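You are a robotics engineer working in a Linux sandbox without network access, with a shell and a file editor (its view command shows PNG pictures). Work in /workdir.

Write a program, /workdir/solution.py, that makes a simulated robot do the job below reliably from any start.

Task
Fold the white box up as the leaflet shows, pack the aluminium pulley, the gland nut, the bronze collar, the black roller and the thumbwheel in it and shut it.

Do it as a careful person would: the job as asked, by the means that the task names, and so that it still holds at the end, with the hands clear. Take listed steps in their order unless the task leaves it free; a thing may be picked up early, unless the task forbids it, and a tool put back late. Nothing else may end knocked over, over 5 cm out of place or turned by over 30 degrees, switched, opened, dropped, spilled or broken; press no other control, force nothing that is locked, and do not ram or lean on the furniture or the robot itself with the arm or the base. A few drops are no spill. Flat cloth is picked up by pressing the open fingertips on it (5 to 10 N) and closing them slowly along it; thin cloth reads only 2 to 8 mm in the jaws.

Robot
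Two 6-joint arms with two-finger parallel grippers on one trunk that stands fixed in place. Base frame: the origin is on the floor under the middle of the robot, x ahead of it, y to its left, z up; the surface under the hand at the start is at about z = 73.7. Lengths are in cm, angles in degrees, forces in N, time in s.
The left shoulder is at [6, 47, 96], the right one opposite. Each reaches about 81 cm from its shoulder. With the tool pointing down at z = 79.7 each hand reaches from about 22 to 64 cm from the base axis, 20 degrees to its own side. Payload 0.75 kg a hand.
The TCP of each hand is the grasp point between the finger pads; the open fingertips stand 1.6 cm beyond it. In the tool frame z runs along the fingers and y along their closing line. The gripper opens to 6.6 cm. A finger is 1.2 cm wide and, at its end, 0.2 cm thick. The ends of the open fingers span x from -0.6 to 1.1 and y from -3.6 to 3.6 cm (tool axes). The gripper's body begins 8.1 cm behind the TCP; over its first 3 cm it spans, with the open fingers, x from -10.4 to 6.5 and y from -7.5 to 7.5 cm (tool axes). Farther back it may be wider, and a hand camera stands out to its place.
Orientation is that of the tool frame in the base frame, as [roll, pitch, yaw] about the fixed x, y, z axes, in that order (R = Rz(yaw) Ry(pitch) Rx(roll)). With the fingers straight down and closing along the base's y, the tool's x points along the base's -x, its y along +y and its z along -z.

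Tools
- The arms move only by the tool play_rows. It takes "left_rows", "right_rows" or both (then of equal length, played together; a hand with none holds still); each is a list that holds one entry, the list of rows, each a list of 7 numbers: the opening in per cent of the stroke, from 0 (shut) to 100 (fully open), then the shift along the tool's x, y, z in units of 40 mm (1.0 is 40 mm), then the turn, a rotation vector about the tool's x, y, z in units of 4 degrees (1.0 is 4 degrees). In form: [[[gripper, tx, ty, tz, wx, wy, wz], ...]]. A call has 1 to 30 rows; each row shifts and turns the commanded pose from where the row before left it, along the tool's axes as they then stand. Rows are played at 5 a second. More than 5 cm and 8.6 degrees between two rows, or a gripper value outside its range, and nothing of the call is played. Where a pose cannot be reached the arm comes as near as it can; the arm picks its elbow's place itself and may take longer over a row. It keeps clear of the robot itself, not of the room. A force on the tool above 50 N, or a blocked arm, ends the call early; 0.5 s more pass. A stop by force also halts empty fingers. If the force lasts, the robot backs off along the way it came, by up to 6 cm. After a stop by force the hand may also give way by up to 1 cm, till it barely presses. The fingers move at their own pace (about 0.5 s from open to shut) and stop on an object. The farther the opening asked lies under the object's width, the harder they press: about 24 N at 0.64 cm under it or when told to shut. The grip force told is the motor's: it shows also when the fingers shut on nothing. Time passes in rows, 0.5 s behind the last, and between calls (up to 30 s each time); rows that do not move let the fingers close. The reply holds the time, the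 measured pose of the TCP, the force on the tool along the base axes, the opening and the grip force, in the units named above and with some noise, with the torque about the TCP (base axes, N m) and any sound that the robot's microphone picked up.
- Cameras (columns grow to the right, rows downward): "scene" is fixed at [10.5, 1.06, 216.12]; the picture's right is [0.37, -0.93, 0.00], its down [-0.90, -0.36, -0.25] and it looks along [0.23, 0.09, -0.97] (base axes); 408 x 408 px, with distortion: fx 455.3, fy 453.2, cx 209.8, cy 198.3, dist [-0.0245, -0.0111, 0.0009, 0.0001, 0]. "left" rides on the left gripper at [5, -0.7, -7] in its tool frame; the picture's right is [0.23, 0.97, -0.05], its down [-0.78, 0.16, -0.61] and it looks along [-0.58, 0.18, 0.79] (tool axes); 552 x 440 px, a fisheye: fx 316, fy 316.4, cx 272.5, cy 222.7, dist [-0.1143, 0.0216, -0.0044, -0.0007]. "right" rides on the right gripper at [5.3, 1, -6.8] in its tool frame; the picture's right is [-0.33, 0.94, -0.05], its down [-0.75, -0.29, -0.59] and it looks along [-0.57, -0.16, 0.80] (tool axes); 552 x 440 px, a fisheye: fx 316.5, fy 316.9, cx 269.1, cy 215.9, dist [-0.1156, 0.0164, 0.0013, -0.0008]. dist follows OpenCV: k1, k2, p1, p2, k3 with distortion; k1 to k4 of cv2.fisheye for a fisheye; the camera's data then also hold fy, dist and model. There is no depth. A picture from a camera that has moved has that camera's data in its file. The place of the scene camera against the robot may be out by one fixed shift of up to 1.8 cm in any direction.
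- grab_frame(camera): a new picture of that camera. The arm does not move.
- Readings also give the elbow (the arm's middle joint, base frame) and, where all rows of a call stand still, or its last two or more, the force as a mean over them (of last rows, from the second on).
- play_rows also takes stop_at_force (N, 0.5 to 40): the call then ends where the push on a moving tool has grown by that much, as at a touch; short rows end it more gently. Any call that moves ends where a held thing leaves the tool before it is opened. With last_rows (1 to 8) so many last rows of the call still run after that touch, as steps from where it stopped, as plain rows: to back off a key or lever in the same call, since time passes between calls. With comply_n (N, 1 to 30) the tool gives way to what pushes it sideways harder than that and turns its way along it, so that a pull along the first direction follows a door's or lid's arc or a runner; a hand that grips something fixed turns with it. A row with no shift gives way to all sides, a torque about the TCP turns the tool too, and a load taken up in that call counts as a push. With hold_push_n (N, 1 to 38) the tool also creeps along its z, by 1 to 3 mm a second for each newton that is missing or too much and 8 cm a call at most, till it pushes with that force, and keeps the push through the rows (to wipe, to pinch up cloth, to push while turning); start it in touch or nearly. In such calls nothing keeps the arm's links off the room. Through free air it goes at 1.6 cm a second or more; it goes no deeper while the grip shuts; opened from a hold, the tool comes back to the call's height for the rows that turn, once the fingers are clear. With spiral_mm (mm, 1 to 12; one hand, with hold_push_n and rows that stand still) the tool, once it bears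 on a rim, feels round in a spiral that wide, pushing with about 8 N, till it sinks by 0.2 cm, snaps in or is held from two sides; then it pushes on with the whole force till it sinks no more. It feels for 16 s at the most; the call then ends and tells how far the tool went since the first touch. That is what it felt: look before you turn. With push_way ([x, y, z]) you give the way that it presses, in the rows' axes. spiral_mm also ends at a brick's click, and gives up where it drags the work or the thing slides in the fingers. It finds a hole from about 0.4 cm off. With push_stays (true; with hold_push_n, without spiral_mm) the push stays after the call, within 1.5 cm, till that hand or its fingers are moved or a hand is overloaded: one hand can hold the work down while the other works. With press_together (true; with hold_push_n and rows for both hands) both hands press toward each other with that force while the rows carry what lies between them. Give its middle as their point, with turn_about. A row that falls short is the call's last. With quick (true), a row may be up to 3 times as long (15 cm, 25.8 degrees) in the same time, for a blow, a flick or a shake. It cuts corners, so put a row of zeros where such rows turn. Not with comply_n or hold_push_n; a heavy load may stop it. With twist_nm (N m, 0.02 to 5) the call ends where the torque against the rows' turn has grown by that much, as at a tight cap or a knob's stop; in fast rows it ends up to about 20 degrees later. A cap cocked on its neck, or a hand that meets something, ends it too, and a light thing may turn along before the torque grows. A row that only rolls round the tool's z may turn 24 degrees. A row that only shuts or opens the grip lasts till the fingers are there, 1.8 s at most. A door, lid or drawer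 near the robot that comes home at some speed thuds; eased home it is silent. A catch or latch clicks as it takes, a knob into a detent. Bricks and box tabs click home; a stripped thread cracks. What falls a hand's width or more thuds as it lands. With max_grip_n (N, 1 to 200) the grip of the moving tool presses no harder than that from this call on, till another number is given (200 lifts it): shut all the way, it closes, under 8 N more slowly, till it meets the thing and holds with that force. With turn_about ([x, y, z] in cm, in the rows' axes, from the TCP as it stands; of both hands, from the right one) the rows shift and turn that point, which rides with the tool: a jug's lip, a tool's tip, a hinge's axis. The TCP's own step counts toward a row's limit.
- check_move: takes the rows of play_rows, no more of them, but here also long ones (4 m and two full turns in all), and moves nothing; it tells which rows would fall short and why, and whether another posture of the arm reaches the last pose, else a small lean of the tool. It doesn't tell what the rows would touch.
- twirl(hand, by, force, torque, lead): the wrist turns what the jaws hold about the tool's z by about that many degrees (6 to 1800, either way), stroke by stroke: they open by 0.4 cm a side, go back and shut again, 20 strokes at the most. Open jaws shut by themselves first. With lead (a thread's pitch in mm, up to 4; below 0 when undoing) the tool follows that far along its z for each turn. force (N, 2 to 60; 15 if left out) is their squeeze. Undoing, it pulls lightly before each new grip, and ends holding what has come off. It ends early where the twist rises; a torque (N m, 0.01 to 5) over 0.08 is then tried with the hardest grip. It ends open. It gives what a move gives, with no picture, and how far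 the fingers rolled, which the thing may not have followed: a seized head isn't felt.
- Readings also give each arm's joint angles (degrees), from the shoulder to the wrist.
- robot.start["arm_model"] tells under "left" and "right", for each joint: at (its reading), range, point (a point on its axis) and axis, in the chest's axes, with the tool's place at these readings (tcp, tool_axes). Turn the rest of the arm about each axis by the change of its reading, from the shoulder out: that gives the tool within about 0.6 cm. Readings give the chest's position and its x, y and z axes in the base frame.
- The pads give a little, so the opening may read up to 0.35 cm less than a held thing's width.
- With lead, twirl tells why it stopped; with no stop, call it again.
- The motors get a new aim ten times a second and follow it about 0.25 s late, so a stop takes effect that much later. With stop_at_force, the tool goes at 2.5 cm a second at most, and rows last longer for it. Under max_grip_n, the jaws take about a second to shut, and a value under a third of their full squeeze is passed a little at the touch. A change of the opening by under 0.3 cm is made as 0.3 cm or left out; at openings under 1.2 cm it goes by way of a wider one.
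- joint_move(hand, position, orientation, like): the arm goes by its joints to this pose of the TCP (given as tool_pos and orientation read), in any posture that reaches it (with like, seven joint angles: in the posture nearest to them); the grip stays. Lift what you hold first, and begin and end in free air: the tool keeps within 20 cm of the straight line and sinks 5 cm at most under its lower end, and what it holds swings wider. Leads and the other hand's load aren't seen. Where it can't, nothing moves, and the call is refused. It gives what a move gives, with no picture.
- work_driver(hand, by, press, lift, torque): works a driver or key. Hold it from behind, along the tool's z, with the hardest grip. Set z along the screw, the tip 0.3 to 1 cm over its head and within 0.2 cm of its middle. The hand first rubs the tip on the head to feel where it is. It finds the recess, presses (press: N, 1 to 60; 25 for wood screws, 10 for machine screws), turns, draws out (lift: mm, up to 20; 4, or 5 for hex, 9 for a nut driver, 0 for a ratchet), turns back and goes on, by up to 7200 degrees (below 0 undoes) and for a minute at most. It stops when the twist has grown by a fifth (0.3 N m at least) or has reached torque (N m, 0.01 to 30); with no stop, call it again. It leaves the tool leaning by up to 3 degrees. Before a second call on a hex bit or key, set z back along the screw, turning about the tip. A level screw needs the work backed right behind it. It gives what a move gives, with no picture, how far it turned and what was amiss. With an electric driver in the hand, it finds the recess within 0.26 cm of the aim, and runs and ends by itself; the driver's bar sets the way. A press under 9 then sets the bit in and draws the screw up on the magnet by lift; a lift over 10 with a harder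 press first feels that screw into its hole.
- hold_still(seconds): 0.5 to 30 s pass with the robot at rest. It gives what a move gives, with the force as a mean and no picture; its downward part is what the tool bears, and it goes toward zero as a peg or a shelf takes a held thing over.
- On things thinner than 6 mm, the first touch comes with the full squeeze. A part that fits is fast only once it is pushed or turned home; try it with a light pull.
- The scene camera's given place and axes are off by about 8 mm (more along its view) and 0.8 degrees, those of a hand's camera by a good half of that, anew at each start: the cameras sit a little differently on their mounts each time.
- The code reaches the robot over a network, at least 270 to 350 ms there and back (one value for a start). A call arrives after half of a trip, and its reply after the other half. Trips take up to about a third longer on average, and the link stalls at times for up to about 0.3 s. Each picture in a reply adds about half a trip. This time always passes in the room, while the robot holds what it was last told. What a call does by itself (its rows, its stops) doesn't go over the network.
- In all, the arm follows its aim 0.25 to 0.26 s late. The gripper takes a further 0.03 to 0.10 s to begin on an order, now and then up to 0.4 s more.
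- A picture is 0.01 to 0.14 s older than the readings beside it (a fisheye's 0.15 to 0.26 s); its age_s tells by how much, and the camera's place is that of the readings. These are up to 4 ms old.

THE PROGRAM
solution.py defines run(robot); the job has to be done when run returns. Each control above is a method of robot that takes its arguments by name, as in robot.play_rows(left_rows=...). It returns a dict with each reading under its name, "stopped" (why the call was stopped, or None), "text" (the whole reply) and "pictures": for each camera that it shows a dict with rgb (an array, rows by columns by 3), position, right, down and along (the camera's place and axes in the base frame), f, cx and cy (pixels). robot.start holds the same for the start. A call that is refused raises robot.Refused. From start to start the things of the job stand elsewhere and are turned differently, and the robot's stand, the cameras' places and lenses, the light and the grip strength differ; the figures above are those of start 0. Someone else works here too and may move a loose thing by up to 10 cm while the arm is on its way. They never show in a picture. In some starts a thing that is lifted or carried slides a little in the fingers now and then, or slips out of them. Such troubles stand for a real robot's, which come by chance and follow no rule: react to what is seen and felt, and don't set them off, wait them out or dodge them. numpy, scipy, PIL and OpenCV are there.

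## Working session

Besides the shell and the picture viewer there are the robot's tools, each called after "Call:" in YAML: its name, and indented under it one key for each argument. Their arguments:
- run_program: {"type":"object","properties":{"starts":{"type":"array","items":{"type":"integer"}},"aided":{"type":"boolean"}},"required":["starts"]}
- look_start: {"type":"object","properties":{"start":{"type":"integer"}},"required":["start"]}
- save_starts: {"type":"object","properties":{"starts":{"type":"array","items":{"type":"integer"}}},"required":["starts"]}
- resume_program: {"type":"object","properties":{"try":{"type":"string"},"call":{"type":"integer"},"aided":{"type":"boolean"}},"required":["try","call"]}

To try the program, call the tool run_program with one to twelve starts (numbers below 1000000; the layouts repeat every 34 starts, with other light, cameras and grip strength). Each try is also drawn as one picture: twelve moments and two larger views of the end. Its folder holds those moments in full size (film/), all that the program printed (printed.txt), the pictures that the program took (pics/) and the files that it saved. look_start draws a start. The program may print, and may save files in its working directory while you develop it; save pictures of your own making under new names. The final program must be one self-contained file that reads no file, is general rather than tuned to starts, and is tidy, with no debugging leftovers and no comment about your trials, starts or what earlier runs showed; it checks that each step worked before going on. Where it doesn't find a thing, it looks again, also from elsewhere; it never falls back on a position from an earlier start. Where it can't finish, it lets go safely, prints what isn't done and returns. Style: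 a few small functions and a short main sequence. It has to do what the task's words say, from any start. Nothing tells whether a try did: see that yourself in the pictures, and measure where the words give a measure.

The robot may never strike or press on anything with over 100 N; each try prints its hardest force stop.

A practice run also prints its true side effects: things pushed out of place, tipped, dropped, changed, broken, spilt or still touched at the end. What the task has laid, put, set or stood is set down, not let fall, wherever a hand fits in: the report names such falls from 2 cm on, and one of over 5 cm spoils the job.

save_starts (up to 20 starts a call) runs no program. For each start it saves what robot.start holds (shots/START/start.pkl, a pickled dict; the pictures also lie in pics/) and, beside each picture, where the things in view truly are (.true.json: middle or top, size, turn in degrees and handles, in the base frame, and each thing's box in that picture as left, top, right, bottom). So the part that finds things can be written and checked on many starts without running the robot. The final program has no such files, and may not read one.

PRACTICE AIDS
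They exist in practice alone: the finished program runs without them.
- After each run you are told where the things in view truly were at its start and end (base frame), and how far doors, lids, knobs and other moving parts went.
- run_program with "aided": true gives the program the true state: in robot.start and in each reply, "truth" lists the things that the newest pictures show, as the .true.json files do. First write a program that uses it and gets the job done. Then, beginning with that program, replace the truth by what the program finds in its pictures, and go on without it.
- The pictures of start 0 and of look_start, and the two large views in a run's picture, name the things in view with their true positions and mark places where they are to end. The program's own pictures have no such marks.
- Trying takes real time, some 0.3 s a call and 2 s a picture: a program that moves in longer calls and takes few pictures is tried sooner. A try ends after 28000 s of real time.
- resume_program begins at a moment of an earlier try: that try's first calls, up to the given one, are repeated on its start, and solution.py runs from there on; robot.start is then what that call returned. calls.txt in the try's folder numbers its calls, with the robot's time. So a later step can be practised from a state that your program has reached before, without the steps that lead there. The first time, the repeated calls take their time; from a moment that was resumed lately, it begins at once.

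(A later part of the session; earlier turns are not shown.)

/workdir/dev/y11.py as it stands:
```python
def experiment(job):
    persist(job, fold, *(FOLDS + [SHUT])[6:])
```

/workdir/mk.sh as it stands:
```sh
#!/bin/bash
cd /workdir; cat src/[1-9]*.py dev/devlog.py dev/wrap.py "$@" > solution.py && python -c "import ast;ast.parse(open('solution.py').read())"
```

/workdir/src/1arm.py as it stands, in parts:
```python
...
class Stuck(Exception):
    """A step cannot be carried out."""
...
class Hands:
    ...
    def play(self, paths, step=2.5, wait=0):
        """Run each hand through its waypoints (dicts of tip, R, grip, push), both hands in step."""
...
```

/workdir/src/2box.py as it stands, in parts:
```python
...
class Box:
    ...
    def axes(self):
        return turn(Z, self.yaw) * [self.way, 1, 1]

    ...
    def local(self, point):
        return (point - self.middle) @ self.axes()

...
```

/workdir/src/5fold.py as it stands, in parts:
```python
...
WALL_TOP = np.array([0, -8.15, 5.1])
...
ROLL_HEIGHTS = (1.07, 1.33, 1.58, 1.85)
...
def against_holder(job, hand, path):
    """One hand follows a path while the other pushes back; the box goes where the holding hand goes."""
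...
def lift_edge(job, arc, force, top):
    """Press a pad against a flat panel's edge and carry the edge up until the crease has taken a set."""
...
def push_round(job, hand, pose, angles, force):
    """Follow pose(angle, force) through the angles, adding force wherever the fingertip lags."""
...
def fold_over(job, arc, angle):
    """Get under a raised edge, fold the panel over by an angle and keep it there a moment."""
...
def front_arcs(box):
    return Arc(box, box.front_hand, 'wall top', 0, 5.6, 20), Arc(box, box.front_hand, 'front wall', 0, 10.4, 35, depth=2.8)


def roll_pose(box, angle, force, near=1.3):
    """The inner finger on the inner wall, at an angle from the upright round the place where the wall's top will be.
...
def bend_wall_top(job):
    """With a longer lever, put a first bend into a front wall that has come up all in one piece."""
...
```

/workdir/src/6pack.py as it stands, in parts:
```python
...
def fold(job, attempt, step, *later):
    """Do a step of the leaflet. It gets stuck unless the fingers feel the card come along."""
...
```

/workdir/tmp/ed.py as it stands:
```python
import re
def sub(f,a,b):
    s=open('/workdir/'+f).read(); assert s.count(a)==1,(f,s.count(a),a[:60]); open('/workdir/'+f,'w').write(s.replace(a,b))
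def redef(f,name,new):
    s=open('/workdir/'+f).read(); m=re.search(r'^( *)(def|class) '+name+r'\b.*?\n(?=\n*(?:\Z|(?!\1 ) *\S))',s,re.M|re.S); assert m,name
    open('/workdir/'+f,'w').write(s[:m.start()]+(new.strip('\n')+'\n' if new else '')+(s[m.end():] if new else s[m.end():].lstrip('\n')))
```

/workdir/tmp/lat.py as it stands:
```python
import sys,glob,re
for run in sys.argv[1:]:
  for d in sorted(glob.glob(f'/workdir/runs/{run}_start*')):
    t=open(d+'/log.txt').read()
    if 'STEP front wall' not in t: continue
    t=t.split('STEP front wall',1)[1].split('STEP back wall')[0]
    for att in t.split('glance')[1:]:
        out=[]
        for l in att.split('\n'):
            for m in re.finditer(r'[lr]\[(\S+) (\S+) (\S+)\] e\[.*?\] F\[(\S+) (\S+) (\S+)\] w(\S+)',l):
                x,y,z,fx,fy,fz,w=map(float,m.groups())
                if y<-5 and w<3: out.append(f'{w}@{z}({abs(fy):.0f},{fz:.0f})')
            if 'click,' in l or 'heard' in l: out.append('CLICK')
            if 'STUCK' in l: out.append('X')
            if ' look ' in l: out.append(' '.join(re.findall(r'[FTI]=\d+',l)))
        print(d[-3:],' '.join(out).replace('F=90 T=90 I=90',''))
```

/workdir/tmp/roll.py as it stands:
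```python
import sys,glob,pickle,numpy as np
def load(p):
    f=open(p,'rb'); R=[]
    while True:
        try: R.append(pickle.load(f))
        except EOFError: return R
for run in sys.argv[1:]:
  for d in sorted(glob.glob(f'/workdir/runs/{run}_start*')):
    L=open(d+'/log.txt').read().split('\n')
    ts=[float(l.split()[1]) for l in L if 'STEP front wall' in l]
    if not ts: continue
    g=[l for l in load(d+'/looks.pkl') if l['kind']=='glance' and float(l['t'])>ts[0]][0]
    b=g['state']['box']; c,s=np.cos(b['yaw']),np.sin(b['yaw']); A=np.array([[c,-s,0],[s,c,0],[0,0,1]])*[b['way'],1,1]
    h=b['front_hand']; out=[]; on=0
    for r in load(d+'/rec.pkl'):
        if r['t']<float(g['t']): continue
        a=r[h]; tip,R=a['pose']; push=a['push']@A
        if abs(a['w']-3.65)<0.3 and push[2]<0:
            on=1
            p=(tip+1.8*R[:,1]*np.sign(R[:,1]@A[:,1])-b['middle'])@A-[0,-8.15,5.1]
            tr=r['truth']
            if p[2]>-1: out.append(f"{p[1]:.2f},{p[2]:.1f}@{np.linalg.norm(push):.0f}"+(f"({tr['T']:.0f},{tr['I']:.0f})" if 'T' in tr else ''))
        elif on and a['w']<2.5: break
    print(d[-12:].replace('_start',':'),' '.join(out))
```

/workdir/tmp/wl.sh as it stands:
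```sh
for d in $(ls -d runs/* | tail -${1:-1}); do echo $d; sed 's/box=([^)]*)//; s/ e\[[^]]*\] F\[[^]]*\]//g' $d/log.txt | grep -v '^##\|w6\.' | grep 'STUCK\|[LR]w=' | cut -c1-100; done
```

```bash
cd /workdir; python tmp/roll.py 101 095 096 097 098 099 100 | grep -v '^101:\(179\|181\|183\)' | cut -c1-620
```

```text
101:182 -0.04,1.2@4 0.05,1.2@5 0.17,1.2@6 0.22,1.1@8 0.26,1.1@10 0.30,1.0@12 0.34,1.0@15 0.36,1.0@18 0.34,0.9@21 0.35,0.9@24 0.33,0.9@26 0.06,1.1@5 0.11,1.1@6 0.14,1.1@7 0.14,1.0@9 0.22,1.0@11 0.21,1.0@15 0.31,1.5@5 0.47,1.4@6 0.59,1.3@9 0.67,1.2@12 0.71,1.1@15 0.79,1.0@18 0.93,0.8@22 0.89,0.1@28 0.80,-0.4@29
101:184 0.25,1.3@4 0.39,1.2@5 0.57,1.1@6 0.71,1.1@9 0.80,1.0@12 0.90,0.8@16 1.11,0.6@20 1.00,-0.3@22
101:185 0.05,1.1@4 0.12,1.1@5 0.16,1.1@6 0.19,1.1@8 0.19,1.0@9 0.21,1.0@11 0.24,1.0@14 0.18,1.2@5 0.29,1.1@6 0.33,1.1@8 0.43,1.1@10 0.47,1.0@14 0.48,1.0@17 0.47,0.9@19 0.49,0.9@23 0.59,0.8@26 0.69,0.7@31 0.61,-0.1@37 0.63,-0.7@40
101:186 0.14,1.2@4 0.22,1.2@5 0.31,1.2@6 0.40,1.2@8 0.47,1.1@11 0.50,1.1@14 0.55,1.0@16 0.58,0.9@20 0.58,0.9@23 0.63,0.9@26 0.66,0.8@30 0.67,0.8@34 0.70,0.7@35 0.75,0.7@36 0.59,0.0@38 0.76,-0.6@40
101:187 0.17,1.2@4 0.13,1.1@5 0.15,1.0@6 0.14,0.9@7 0.03,0.7@9 0.25,1.2@5 0.31,1.2@6 0.31,1.2@8 0.40,1.1@10 0.42,1.1@13 0.39,1.1@15 0.41,1.1@17 0.28,1.4@5 0.40,1.3@6 0.53,1.2@8 0.61,1.2@11 0.70,1.2@14 0.74,1.1@17 0.87,1.0@20 0.96,0.8@25 1.06,0.4@30 0.92,-0.1@32 0.95,-0.3@32
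101:188 0.12,1.2@4 0.21,1.2@5 0.31,1.2@6 0.40,1.1@8 0.46,1.1@10 0.53,1.0@13 0.53,0.9@17 0.60,0.9@20 0.64,0.8@24 0.68,0.7@28 0.77,0.6@32 0.68,-0.2@36
101:189 0.07,1.2@4 0.16,1.2@5 0.23,1.2@6 0.31,1.1@8 0.32,1.1@11 0.38,1.1@13 0.47,1.0@16 0.55,0.9@19 0.64,0.8@24 0.74,0.6@28 0.73,-0.4@35
101:190 0.17,1.2@4 0.28,1.2@5 0.39,1.1@6 0.47,1.1@8 0.49,1.1@10 0.56,1.0@13 0.61,0.9@16 0.65,0.9@20 0.78,0.7@23 0.92,0.6@26 0.99,0.1@29 0.80,-0.4@29
101:192 0.10,1.2@4 0.06,1.1@5 0.12,1.1@6 0.18,1.1@7 0.20,1.1@9 0.25,1.1@12 0.30,1.0@14 0.30,1.0@17 0.25,1.3@5 0.41,1.2@6 0.49,1.2@9 0.55,1.1@11 0.63,1.0@14 0.68,0.9@18 0.78,0.9@21 0.98,0.6@26 0.84,-0.3@29 1.03,-1.0@29
095:125 -0.26,0.7@4(4,26) -0.26,0.7@5(4,26) -0.25,0.7@5(4,26) 0.16,1.3@5(7,29) 0.24,1.3@6(8,31) 0.32,1.2@8(10,35) 0.37,1.2@10(12,38) 0.42,1.1@12(13,40) 0.46,1.1@15(15,43) 0.50,1.0@19(17,46) 0.52,1.0@22(18,48) 0.55,0.9@25(19,48) 0.60,0.9@29(23,48) 0.68,0.8@32(28,48) 0.66,-0.1@35(76,47) 0.65,-0.7@40(97,54)
096:171 0.11,1.1@4(9,11) 0.15,1.0@5(10,11) 0.08,0.8@6(11,11) 0.10,0.7@8(11,11) 0.09,0.7@10(11,11) 0.10,0.7@12(11,11) 0.09,0.6@15(12,11) 0.08,0.6@17(12,11) 0.21,1.1@5(10,11) 0.23,1.0@6(14,11) 0.23,0.9@8(15,11) 0.22,0.8@11(17,11) 0.13,0.6@13(14,11) 0.14,0.6@16(14,11) 0.09,0.6@18(14,11) 0.28,1.2@5(11,11) 0.35,1.0@6(16,12) 0.40,1.0@9(19,13) 0.40,1.0@11(19,13) 0.45,1.0@14(21,14) 0.55,0.9@17(24,15) 0.56,0.9@21(26,15) 0.61,0.8@24(29,15) 0.65,0.8@28(33,15) 0.67,0.8@31(36,15) 0.70,0.7@35(42,15) 0.77,-0.1@38(96,15)
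097:172 0.13,1.2@4(5,32) 0.46,1.2@5(7,33) 0.56,1.1@7(10,38) 0.67,1.0@9(12,43) 0.72,1.0@12(14,47) 0.75,0.9@16(15,49) 0.80,0.9@19(17,53) 0.81,0.8@22(18,55) 0.88,0.8@26(21,56) 0.96,0.6@31(31,56) 0.87,-0.2@36(75,54) 0.87,-0.7@36(98,54)
098:133 0.04,1.2@4(10,10) 0.11,1.1@5(10,10) 0.06,0.8@6(12,10) 0.03,0.7@8(12,10) 0.06,0.7@10(13,10) 0.11,0.7@13(14,10) 0.10,0.6@16(14,10) 0.11,0.7@18(14,10) 0.12,0.7@21(15,10) 0.11,0.6@23(15,10) 0.20,1.2@5(11,10) 0.28,1.1@6(15,11) 0.24,1.0@8(16,11) 0.22,0.8@11(18,11) 0.21,0.8@13(18,11) 0.26,0.8@16(19,11) 0.11,0.6@19(16,10) 0.11,0.6@21(16,10) 0.10,0.6@24(16,10) 0.29,1.5@5(10,10) 0.23,1.1@6(14,10) 0.30,1.1@8(16,12) 0.35,1.0@11(20,13) 0.30,0.9@14(20,13) 0.26,0.8@16(20,13) 0.28,0.8@19(20,13) 0.21,0.6@22(18,11) 0.19,0.6@25(18,11) 0.18,0.6@27(17,11) 0.38,1.7@5(11,11) 0.50,1.4@6(16,13) 0.61,1.4@9(19,15) 0.65,1.2@12(23,17
099:129 -0.03,1.2@4(7,21) -0.12,1.1@5(6,21) -0.09,1.1@5(7,21) -0.10,1.1@6(7,21) 0.07,1.3@5(8,23) 0.14,1.3@6(10,25) 0.16,1.3@7(10,26) 0.21,1.2@9(12,28) 0.29,1.2@11(14,30) 0.15,1.5@5(8,23) 0.19,1.5@6(8,25) 0.31,1.4@7(11,28) 0.42,1.3@10(13,31) 0.47,1.3@12(14,34) 0.58,1.2@15(18,37) 0.69,1.1@19(24,37) 0.81,0.9@23(31,37) 0.82,0.1@28(72,36) 0.72,-0.3@32(86,36)
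100:136 0.18,1.3@4(6,23) 0.23,1.2@5(8,24) 0.37,1.2@6(11,29) 0.51,1.1@8(14,33) 0.56,1.1@11(16,36) 0.60,1.0@14(17,37) 0.75,0.9@17(25,39) 0.86,0.7@22(32,39) 0.93,0.5@28(45,39) 0.83,-0.1@29(76,39) 0.80,-0.3@29(81,41)
```

```bash
cd /workdir; python tmp/roll.py 063 064 066 | cut -c1-260
```

```text
063:124 0.21,1.4@4 0.45,1.3@6 0.54,1.2@7 0.68,1.1@9 0.76,1.0@12 0.79,0.9@16 0.97,0.7@19 1.18,0.3@22 0.93,-0.4@22
063:125 0.14,1.3@4 0.27,1.2@6 0.36,1.2@8 0.40,1.2@10 0.46,1.1@13 0.49,1.1@16 0.53,1.0@18 0.58,1.0@22 0.63,0.9@26 0.69,0.8@28 0.87,0.4@30 0.73,-0.3@34
063:126 0.11,1.4@4 0.35,1.4@5 0.45,1.3@6 0.53,1.2@8 0.65,1.2@11 0.67,1.1@14 0.76,1.0@17 0.91,0.9@21 1.09,0.6@27 0.92,-0.2@29 0.92,-0.7@29
063:127 0.19,1.5@4 0.62,1.5@6 0.78,1.4@7 0.95,1.2@9 1.03,1.1@13 1.19,0.9@16 1.27,0.7@21 1.08,-0.1@26 1.10,-0.5@26
063:128 0.24,1.5@4 0.66,1.4@6 0.85,1.3@7 1.02,1.1@10 1.08,1.0@13 1.25,0.8@17 1.34,0.5@18 1.06,-0.3@22 1.18,-0.8@22
063:129 0.08,1.4@4 0.13,1.2@6 0.20,1.1@8 0.26,1.1@10 0.28,1.1@12 0.29,1.1@15 0.34,1.0@17 0.35,1.0@20 0.11,1.5@4 0.48,1.4@6 0.77,1.3@7 1.05,1.1@8 1.18,0.9@11 1.17,0.6@15 0.85,-0.0@18
063:131 0.20,1.4@4 0.44,1.3@6 0.52,1.3@8 0.62,1.2@11 0.71,1.1@14 0.85,0.9@18 1.03,0.7@22 1.23,0.1@25 0.91,-0.3@26
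063:132 0.12,1.3@4 0.38,1.3@6 0.45,1.2@6 0.54,1.2@8 0.62,1.1@11 0.65,1.1@14 0.68,1.0@17 0.74,0.9@21 0.81,0.9@24 1.02,0.6@29 0.91,-0.2@32 0.91,-0.6@32
063:133 -0.03,1.5@4 0.13,1.3@6 0.15,1.2@8 0.14,1.1@10 0.16,1.1@12 0.17,1.1@14 0.16,1.0@17 0.05,1.6@4 0.33,1.3@6 0.52,1.2@7 0.67,1.0@7 0.81,0.9@10 0.92,0.7@14 1.03,0.4@18 0.96,-0.2@18
063:134 0.03,1.4@4 0.21,1.4@5 0.35,1.3@7 0.47,1.2@10 0.58,1.1@13 0.69,1.0@17 0.85,0.7@21 0.88,0.1@24 0.77,-0.4@26
063:135 0.28,1.4@4 0.58,1.2@6 0.71,1.1@7 0.85,1.1@10 0.90,1.0@13 0.99,0.9@16 1.13,0.6@21 1.18,0.1@22 1.17,-0.1@22 0.95,-0.4@22
064:136 0.09,1.4@4 0.24,1.3@6 0.38,1.3@7 0.48,1.2@10 0.51,1.2@13 0.61,1.1@16 0.74,0.9@20 0.83,0.8@25 0.72,0.2@30 0.72,-0.2@32 0.82,-0.4@32
064:137 0.23,1.4@4 0.49,1.3@6 0.64,1.2@6 0.76,1.1@9 0.86,1.0@12 0.92,0.9@16 1.08,0.6@20 1.19,0.4@22 1.09,-0.1@22 1.00,-0.5@22
064:138 0.16,1.5@4 0.41,1.4@6 0.53,1.3@6 0.63,1.2@9 0.71,1.2@12 0.77,1.0@15 0.84,0.9@19 0.96,0.7@23 0.94,0.1@29
064:139 0.29,1.5@4 0.62,1.4@6 0.79,1.3@7 0.93,1.1@10 1.01,1.0@13 1.12,0.9@17 1.30,0.6@22 1.08,-0.2@22 1.04,-0.2@22 1.02,-0.3@25 1.03,-0.6@29
064:140 0.20,1.4@4 0.56,1.3@6 0.72,1.2@7 0.86,1.1@9 0.92,1.0@13 1.07,0.8@16 1.28,0.4@22 1.01,-0.3@22 1.14,-0.9@22
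064:141 0.25,1.4@4 0.60,1.3@6 0.82,1.2@7 0.93,1.1@7 1.04,0.9@10 1.21,0.7@14 1.31,0.5@15 1.34,0.2@18 1.07,-0.4@18
064:142 0.30,1.5@4 0.61,1.3@6 0.79,1.2@7 0.93,1.0@10 1.12,0.9@13 1.25,0.6@15 1.33,0.4@15 1.22,-0.3@18
064:143 0.21,1.4@4 0.47,1.3@6 0.58,1.3@6 0.70,1.2@8 0.79,1.1@11 0.88,1.0@15 0.99,0.9@19 1.23,0.5@23 1.01,-0.3@26 1.07,-0.9@25
064:144 0.13,1.4@4 0.36,1.3@5 0.53,1.2@8 0.63,1.1@11 0.74,1.1@14 0.88,0.9@18 1.06,0.6@19 1.21,0.2@22 1.10,-0.5@22
064:145 0.17,1.3@4 0.33,1.2@6 0.46,1.1@8 0.52,1.1@11 0.59,1.0@14 0.70,0.9@17 0.84,0.7@21 1.06,0.3@24 1.00,-0.4@26
064:159 0.15,1.4@4 0.25,1.3@6 0.22,1.1@8 0.22,1.0@11 0.15,0.9@13 0.11,0.8@15 -0.15,0.4@18 0.16,1.6@4 0.70,1.4@6 1.12,1.2@7 1.40,0.9@8 1.44,0.8@8 1.44,0.6@12 1.30,0.1@15 1.06,-0.2@15
064:164 0.22,1.6@4 0.42,1.5@6 0.59,1.3@8 0.69,1.2@11 0.80,1.1@15 0.83,1.0@18 0.92,0.8@22 1.07,0.3@28 0.80,-0.6@29
066:146 0.23,1.5@4 0.54,1.3@6 0.77,1.2@6 0.92,1.1@9 1.06,0.9@13 1.25,0.6@17 1.28,0.4@18 1.04,-0.2@18
066:147 0.13,1.4@4 0.40,1.3@6 0.56,1.2@6 0.68,1.1@9 0.74,1.0@12 0.81,0.9@15 1.00,0.6@19 1.13,0.2@22 0.93,-0.6@22
066:148 0.15,1.5@4 0.39,1.4@6 0.52,1.3@7 0.67,1.2@9 0.73,1.1@12 0.82,1.0@16 0.90,0.9@19 1.04,0.3@24 0.82,-0.5@25
066:149 0.46,1.5@4 0.86,1.3@6 1.08,1.1@7 1.22,1.0@8 1.38,0.8@11 1.43,0.5@15 1.23,-0.2@18
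066:150 0.32,1.5@4 0.57,1.3@6 0.69,1.3@7 0.80,1.2@9 0.90,1.0@12 0.99,0.9@16 1.17,0.6@20 1.21,0.2@22 1.05,-0.5@22
066:151 0.37,1.4@4 0.56,1.3@6 0.68,1.2@9 0.79,1.1@12 0.91,1.0@15 1.03,0.9@19 1.24,0.3@24 1.07,-0.3@26 1.19,-0.6@26
066:152 0.23,1.4@4 0.49,1.2@6 0.61,1.2@6 0.68,1.1@9 0.73,1.0@12 0.79,0.9@15 0.87,0.8@19 1.15,0.3@23 0.92,-0.6@26
066:153 0.26,1.5@4 0.55,1.4@6 0.69,1.3@7 0.83,1.1@9 0.93,1.0@12 1.04,0.9@16 1.24,0.5@21 1.04,-0.3@22
066:154 0.24,1.4@4 0.53,1.2@6 0.66,1.1@7 0.74,1.0@10 0.82,0.9@13 0.97,0.7@17 1.14,0.4@18 1.02,-0.0@18
066:155 0.13,1.5@4 0.40,1.4@6 0.51,1.4@6 0.58,1.3@9 0.65,1.3@11 0.78,1.2@14 0.88,1.0@18 0.94,0.9@22 1.09,0.5@27 0.86,-0.2@29 0.93,-0.5@29
066:156 0.30,1.4@4 0.53,1.3@6 0.61,1.3@7 0.75,1.2@9 0.83,1.1@12 0.91,1.0@16 1.04,0.8@19 1.16,0.2@25 1.00,-0.4@25
066:157 0.18,1.4@4 0.43,1.3@6 0.56,1.3@6 0.63,1.2@9 0.70,1.1@11 0.77,1.1@14 0.91,0.9@18 1.08,0.7@22 1.21,0.3@25 1.13,-0.4@26
```

```bash
cd /workdir/tmp && cat > e1.py <<'E'
from ed import *
redef('src/5fold.py','work_round_top','''
def work_round_top(job, height):
    """Work the fingertip from a height round the wall's narrow top, with more force where it makes little headway.

    Tells the angle at which it ends: a small one where the lever is too short, about 90 where it stalls on the bent top.
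    """
    box, hand = job.box, job.box.front_hand
    force, angle, near = 8, -90, max(1.2, height - 0.15)
    against_holder(job, hand, [roll_pose(box, 0, 2, height)] * 2 + [roll_pose(box, 12, 6, near)])
    for _ in range(20):
        tip, R = job.hands.arm[hand].pose()
        _, y, z = box.local(tip + 1.8 * R[:, 1] * np.sign(R[:, 1] @ box.axes() @ Y)) - WALL_TOP
        before, angle = angle, np.degrees(np.arctan2(y if z > 0 else 1, z))
        if not np.interp(force, [8, 12, 18, 40], [-5, 11, 19, 35]) < angle < (105 if angle > before + 3 else 80):
            break
        force = min(force + 3.5 * (angle - before < 10), 40)
        against_holder(job, hand, [roll_pose(box, angle + 8, force, near)])
    return angle
''')
redef('src/5fold.py','roll_wall_top','''
def roll_wall_top(job):
    """Stand the front wall up and try ever longer levers on its top. Tells how far the finger got round, if it did."""
    push_round(job, job.box.front_hand, functools.partial(roll_pose, job.box, near=ROLL_HEIGHTS[0]), [-115, 0], 5)
    return next((angle for height in ROLL_HEIGHTS if (angle := work_round_top(job, height)) > 60), None)
''')
redef('src/5fold.py','stand_front_wall','''
def roll_inner_wall(job):
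    """Bend the wall's top over and roll the inner wall down; a stiff one is taken with a longer lever."""
    box, hand = job.box, job.box.front_hand
    if not (angle := roll_wall_top(job)):
        bend_wall_top(job)
        if not (angle := roll_wall_top(job)):
            raise Stuck('the inner wall does not go over the ears')
    pose = functools.partial(roll_pose, box, near=2.5 if angle < 105 else 1.3)
    if angle < 105:
        against_holder(job, hand, [roll_pose(box, 90, 3), pose(75, 0), pose(100, 11)])
    push_round(job, hand, pose, [115, 132, 141, 146, 150], 11)


def stand_front_wall(job, attempt):
    """Raise the front wall and roll the inner wall down over the ears."""
    box, hand = job.box, job.box.front_hand
    top, wall = front_arcs(box)
    if box.fold['front wall'] < 25:
        lift_edge(job, top, 20 + attempt, 50)
        fold_over(job, wall, 90)
    first, away = roll_pose(box, -115, 0), box.axes() @ -Y
    job.hands.play({hand: [dict(first, tip=first['tip'] + 4.5 * away + up * Z) for up in (9, 0)] + [first]})
    roll_inner_wall(job)
''')
E
python e1.py; cd ..; python mky.py dev/y11.py 'front wall' 101:179 101:181 101:183
```

```text
(no output)
```

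Call:
resume_program:
  try: "101_start179"
  call: 346
  aided: true

```text
start 179: the program ran to its end; ended at 823 s after 71 calls; force stops 0; side effects: none; picture: runs/111_start179/film.png
truly, at the start (base frame, cm): white box middle [40.4, -12.7, 73.2], turned 38.0 degrees; aluminium pulley middle [34.2, -41.2, 74.0], turned 29.0 degrees; white box inside top [40.3, -12.5, 73.4], turned 38.0 degrees; gland nut middle [26.8, -31.2, 74.0], turned 52.0 degrees; bronze collar middle [46.9, 26.7, 74.1], turned 14.0 degrees; black roller middle [55.9, -37.6, 74.0], turned -174.0 degrees; thumbwheel middle [58.3, 26.7, 73.9], turned -105.0 degrees; white box right lid wing middle [36.4, 11.2, 73.2], turned to 0.0 degrees (shut 90.0, open 0.0); white box lid middle [27.4, 3.7, 73.2], turned to -0.0 degrees (shut 90.0, open 0.0); white box back wall middle [33.7, -4.3, 73.2], turned to -0.0 degrees (shut 90.0, open 0.0); white box right back ear middle [43.7, 3.6, 73.2], turned to 0.0 degrees (shut 90.0, open 0.0); white box lid flap middle [21.4, 11.4, 73.2], turned to 0.0 degrees (shut 90.0, open 0.0); white box right side middle [50.4, -4.8, 73.2], turned to 0.0 degrees (shut 90.0, open 0.0); white box left lid wing middle [18.1, -3.2, 73.2], turned to 0.0 degrees (shut 90.0, open 0.0); white box left back ear middle [23.8, -12.2, 73.2], turned to 0.0 degrees (shut 90.0, open 0.0); white box left front ear middle [37.1, -29.0, 73.2], turned to -0.0 degrees (shut 90.0, open 0.0)
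truly, at the end (base frame, cm): white box middle [35.8, -4.9, 73.2], turned 11.0 degrees; aluminium pulley middle [34.2, -41.2, 74.0], turned 29.0 degrees; white box inside top [35.8, -4.7, 73.4], turned 11.0 degrees; gland nut middle [27.1, -46.2, 74.0], turned 19.0 degrees; bronze collar middle [57.7, 35.9, 74.1], turned 29.0 degrees; black roller middle [55.9, -37.6, 74.0], turned -174.0 degrees; thumbwheel middle [58.3, 26.7, 73.9], turned -105.0 degrees; white box lid flap middle [29.8, 25.2, 73.2], turned to 0.0 degrees (shut 90.0, open 0.0); white box wall top middle [37.4, -12.6, 78.3], turned to 91.2 degrees (shut 90.0, open 0.0); white box lid middle [31.7, 15.6, 73.2], turned to 0.0 degrees (shut 90.0, open 0.0); white box right lid wing middle [43.1, 18.3, 73.2], turned to 0.1 degrees (shut 90.0, open 0.0); white box front wall middle [37.5, -12.9, 75.8], turned to 89.4 degrees (shut 90.0, open 0.0); white box inner wall middle [37.3, -12.2, 75.8], turned to 88.0 degrees (shut 90.0, open 0.0)
truly, parts that move: white box right lid wing turns from 90 (shut) to 0 (open) degrees: 0 at the start, 0 to 0.1 on the way, 0.1 at the end; white box lid turns from 90 (shut) to 0 (open) degrees: -0 at the start, -0.1 to 0.5 on the way, 0 at the end; white box back wall turns from 90 (shut) to 0 (open) degrees: -0 at the start, -0.6 to 0.1 on the way, -0 at the end; white box right back ear turns from 90 (shut) to 0 (open) degrees: 0 at the start, 0 to 85 on the way, 84.9 at the end; white box lid flap turns from 90 (shut) to 0 (open) degrees: 0 at the start, 0 to 0 on the way, 0 at the end; white box right side turns from 90 (shut) to 0 (open) degrees: 0 at the start, 0 to 90.1 on the way, 90.1 at the end; white box left lid wing turns from 90 (shut) to 0 (open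) degrees: 0 at the start, 0 to 0 on the way, 0 at the end; white box left back ear turns from 90 (shut) to 0 (open) degrees: 0 at the start, 0 to 85.3 on the way, 85.2 at the end
```

Call:
resume_program:
  try: "101_start183"
  call: 316
  aided: true

```text
start 183: the program ran to its end; ended at 786 s after 70 calls; force stops 0; side effects: none; picture: runs/112_start183/film.png
truly, at the start (base frame, cm): white box middle [44.9, -10.0, 73.6], turned 39.0 degrees; aluminium pulley middle [37.9, -31.2, 74.4], turned -178.0 degrees; white box inside top [44.8, -9.9, 73.8], turned 39.0 degrees; gland nut middle [52.5, 29.3, 74.4], turned 178.0 degrees; bronze collar middle [45.8, 37.3, 74.5], turned 93.0 degrees; black roller middle [72.0, -25.5, 74.4], turned -6.0 degrees; thumbwheel middle [66.5, -38.7, 74.3], turned -38.0 degrees; white box left front ear middle [41.7, -26.4, 73.6], turned to -0.0 degrees (shut 90.0, open 0.0); white box left side middle [34.9, -18.0, 73.6], turned to 0.0 degrees (shut 90.0, open 0.0); white box front wall middle [51.6, -18.4, 73.6], turned to -0.0 degrees (shut 90.0, open 0.0); white box wall top middle [53.4, -20.7, 73.6], turned to -0.0 degrees (shut 90.0, open 0.0); white box inner wall middle [55.1, -22.9, 73.6], turned to -0.0 degrees (shut 90.0, open 0.0); white box lid middle [31.8, 6.3, 73.6], turned to 0.0 degrees (shut 90.0, open 0.0); white box lid flap middle [25.8, 13.9, 73.6], turned to 0.0 degrees (shut 90.0, open 0.0); white box right lid wing middle [40.8, 13.8, 73.6], turned to 0.0 degrees (shut 90.0, open 0.0); white box left back ear middle [28.3, -9.6, 73.6], turned to 0.0 degrees (shut 90.0, open 0.0)
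truly, at the end (base frame, cm): white box middle [35.9, -3.8, 73.6], turned 9.0 degrees; aluminium pulley middle [40.3, -44.1, 74.4], turned 101.0 degrees; white box inside top [35.8, -3.6, 73.8], turned 9.0 degrees; gland nut middle [59.7, 34.2, 74.4], turned -162.0 degrees; bronze collar middle [45.8, 37.3, 74.5], turned 93.0 degrees; black roller middle [72.0, -25.5, 74.4], turned -6.0 degrees; thumbwheel middle [66.5, -38.7, 74.3], turned -38.0 degrees; white box lid flap middle [31.2, 26.5, 73.6], turned to 0.0 degrees (shut 90.0, open 0.0); white box lid middle [32.7, 16.9, 73.6], turned to -0.0 degrees (shut 90.0, open 0.0); white box wall top middle [37.1, -11.6, 78.7], turned to 90.7 degrees (shut 90.0, open 0.0); white box right lid wing middle [44.2, 19.0, 73.6], turned to 0.1 degrees (shut 90.0, open 0.0); white box left lid wing middle [21.1, 15.4, 73.6], turned to 0.0 degrees (shut 90.0, open 0.0); white box front wall middle [37.1, -11.9, 76.2], turned to 89.4 degrees (shut 90.0, open 0.0); white box inner wall middle [37.0, -11.2, 76.2], turned to 88.5 degrees (shut 90.0, open 0.0)
truly, parts that move: white box left front ear turns from 90 (shut) to 0 (open) degrees: -0 at the start, -0 to 90.6 on the way, 89.6 at the end; white box left side turns from 90 (shut) to 0 (open) degrees: 0 at the start, 0 to 90.1 on the way, 90.1 at the end; white box front wall turns from 90 (shut) to 0 (open) degrees: -0 at the start, -0 to 90.6 on the way, 89.4 at the end; white box wall top turns from 90 (shut) to 0 (open) degrees: -0 at the start, -0 to 98.6 on the way, 90.7 at the end; white box inner wall turns from 90 (shut) to 0 (open) degrees: -0 at the start, -0 to 110.1 on the way, 88.5 at the end; white box lid turns from 90 (shut) to 0 (open) degrees: 0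 at the start, 0 to 0.7 on the way, -0 at the end; white box lid flap turns from 90 (shut) to 0 (open) degrees: 0 at the start, 0 to 0.1 on the way, 0 at the end; white box right lid wing turns from 90 (shut) to 0 (open) degrees: 0 at the start, 0 to 0.1 on the way, 0.1 at the end
```

```bash
cd /workdir; for r in 111 112; do python tmp/lat.py $r; sed 's/box=([^)]*)//' runs/${r}_*/log.txt | awk '/STUCK|CLICK|click/{n++} n<1{print} n==1&&/STUCK/{print}' | tail -20 | cut -c1-150; done
```

```text
179 0.8@1.6(17,-8) 1.4@1.6(21,-3) 1.4@1.1(17,8) 1.4@0.7(13,8) 1.4@0.3(8,6) CLICK 0.0@9.0(0,-6) 0.0@30.7(2,4) 
768 r[-0.0 -9.2 5.4] e[-0.13 0.38 0.25] F[-8 -7 5] w3.7 Lfe=89 T=37 Rfe=89 F=84 
769 r[-0.1 -9.0 5.4] e[-0.17 0.37 0.18] F[-4 -5 -0] w3.6 F=86 
770 r[-0.1 -8.7 5.1] e[-0.18 0.27 0.05] F[-6 -6 6] w3.7 Lfe=90 T=42 Rfe=90 F=89 
771 r[-0.1 -8.4 4.9] e[-0.19 0.28 0.09] F[-6 -7 9] w3.7 T=49 Rfe=91 F=90 
772 r[-0.1 -8.3 4.8] e[-0.16 0.25 0.14] F[-6 -5 11] w3.8 I=3 T=56 
774 r[-0.1 -8.2 4.5] e[-0.15 0.26 0.09] F[-6 -2 13] w3.8 I=4 T=65  
775 r[-0.1 -8.4 4.3] e[-0.10 0.09 -0.03] F[-6 -1 13] w3.8 I=5 Lfe=89 T=81 Rfe=89 F=87 
776 r[-0.1 -8.4 4.0] e[-0.09 0.07 -0.05] F[-5 0 14] w3.8 T=91 Ls=89 
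777 r[-0.1 -8.8 4.2] e[-0.03 -0.27 0.18] F[-7 -2 8] w3.8 T=95 Ls=90 F=83 
779 r[0.3 -7.8 3.8] e[0.35 -0.42 0.05] F[-8 -6 13] w3.8 I=9 Lfe=90 T=98  Rfe=90 F=90 
781 r[0.4 -7.7 3.2] e[0.42 0.18 0.38] F[-6 -1 9] w3.8 I=42 T=99  
782 r[0.3 -7.8 2.0] e[0.28 -0.10 -0.05] F[-7 0 8] w3.8 I=59 T=98 
783 r[0.3 -7.6 1.6] e[0.25 0.09 0.11] F[-6 1 9] w3.8 I=60 
784 r[0.3 -7.5 1.4] e[0.26 0.20 0.32] F[-7 2 11] w3.8  
785 I=61 T=97 F=89 
788 r[0.2 -7.7 1.6] e[0.14 0.14 0.18] F[6 17 -8] w0.8 I=110 T=70  F=90 
790 r[0.2 -8.1 1.6] e[0.16 0.06 0.16] F[4 21 -3] w1.4 I=109 T=69  
791 r[0.2 -8.2 1.1] e[0.21 -0.02 -0.05] F[0 17 8] w1.4 I=106 T=74 
793 r[0.2 -8.2 0.7] e[0.17 -0.03 -0.09] F[-2 13 8] w1.4 I=102 T=78 
794 r[0.1 -8.2 0.3] e[0.16 -0.05 -0.20] F[-5 8 6] w1.4 I=101 T=80 
183 0.8@1.5(14,-8) 1.4@1.4(21,-3) 1.4@1.1(9,10) CLICK 1.4@0.8(12,9) 1.4@0.4(11,8) 0.0@9.1(1,-6) 0.0@30.4(2,3) 
718 r[-0.2 -9.3 7.0] e[-0.19 0.20 0.08] F[-6 -10 4] w6.5 I=11 T=14 Lfe=90 F=90 Rfe=90 
720 r[-0.1 -7.6 5.9] e[-0.17 0.16 0.11] F[-7 -7 7] w6.6 I=13 T=39 Rfe=91 
722 r[-0.1 -6.6 3.6] e[-0.17 0.26 0.04] F[-6 -5 6] w6.6 I=12 T=75 Rfe=93 
726 r[-0.1 -15.6 1.2] e[-0.15 -0.01 -0.07] F[1 2 4] w3.7 I=2 T=36 Lfe=86 F=52 Rfe=86 
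730 r[-0.1 -9.1 5.3] e[-0.19 0.51 0.19] F[-7 -8 3] w3.7 T=39 Lfe=89 F=86 Ls=88 Rfe=89 
731 F=87 
732 r[-0.1 -8.4 5.1] e[-0.20 0.50 0.06] F[-6 -6 5] w3.7 T=48 Lfe=90 F=90 Rfe=90 
733 r[-0.1 -8.2 4.8] e[-0.17 0.39 0.10] F[-5 -6 8] w3.7 I=3 T=59 
734 r[-0.1 -8.2 4.7] e[-0.13 0.32 0.19] F[-8 -4 10] w3.7 I=4 T=65 
735 r[-0.1 -8.1 4.5] e[-0.13 0.35 0.14] F[-3 -0 12] w3.8 I=5 T=70 
736 r[-0.1 -8.2 4.2] e[-0.13 0.26 -0.03] F[-2 -1 11] w3.8 I=6 T=83 F=88 Ls=89 
738 r[-0.1 -8.4 4.0] e[-0.09 0.01 -0.06] F[-6 -3 13] w3.8 I=7 T=94 Lfe=89 F=86 Ls=90 Rfe=89 
739 r[-0.1 -8.7 4.2] e[-0.06 -0.13 0.25] F[-4 -1 6] w3.7 T=95 F=84 
742 r[0.2 -7.6 3.7] e[0.23 -0.31 -0.08] F[-7 -6 11] w3.7 I=10 T=98 Lfe=90 F=90 Rfe=90 
744 r[0.4 -7.8 3.0] e[0.37 0.11 0.18] F[-5 -3 9] w3.7 I=42 T=99 
745 r[0.3 -7.8 2.0] e[0.36 -0.16 -0.06] F[-5 -1 8] w3.7 I=59 T=98 
746 r[0.3 -7.7 1.6] e[0.34 -0.05 0.13] F[-5 -1 8] w3.7  
747 r[0.4 -7.6 1.3] e[0.35 0.11 0.22] F[-5 -0 10] w3.8 I=60 
749 l[0.1 4.7 0.4] e[-0.04 -0.15 -0.09] F[-0 -4 22] w3.3 r[0.2 -7.9 1.5] e[0.25 -0.05 0.08] F[3 14 -8] w0.8 I=110 T=70  
751 r[0.2 -8.3 1.4] e[0.27 -0.11 0.03] F[5 21 -3] w1.4 I=108 T=72  
```

```bash
cd /workdir; ls runs | tail -3; grep -n 'def roll_inner_wall' src/5fold.py; cp -r src bak/src_113; ./mk.sh; wc solution.py
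```

```text
110_start183
111_start179
112_start183
239:def roll_inner_wall(job):
 1696 11081 84311 solution.py
```

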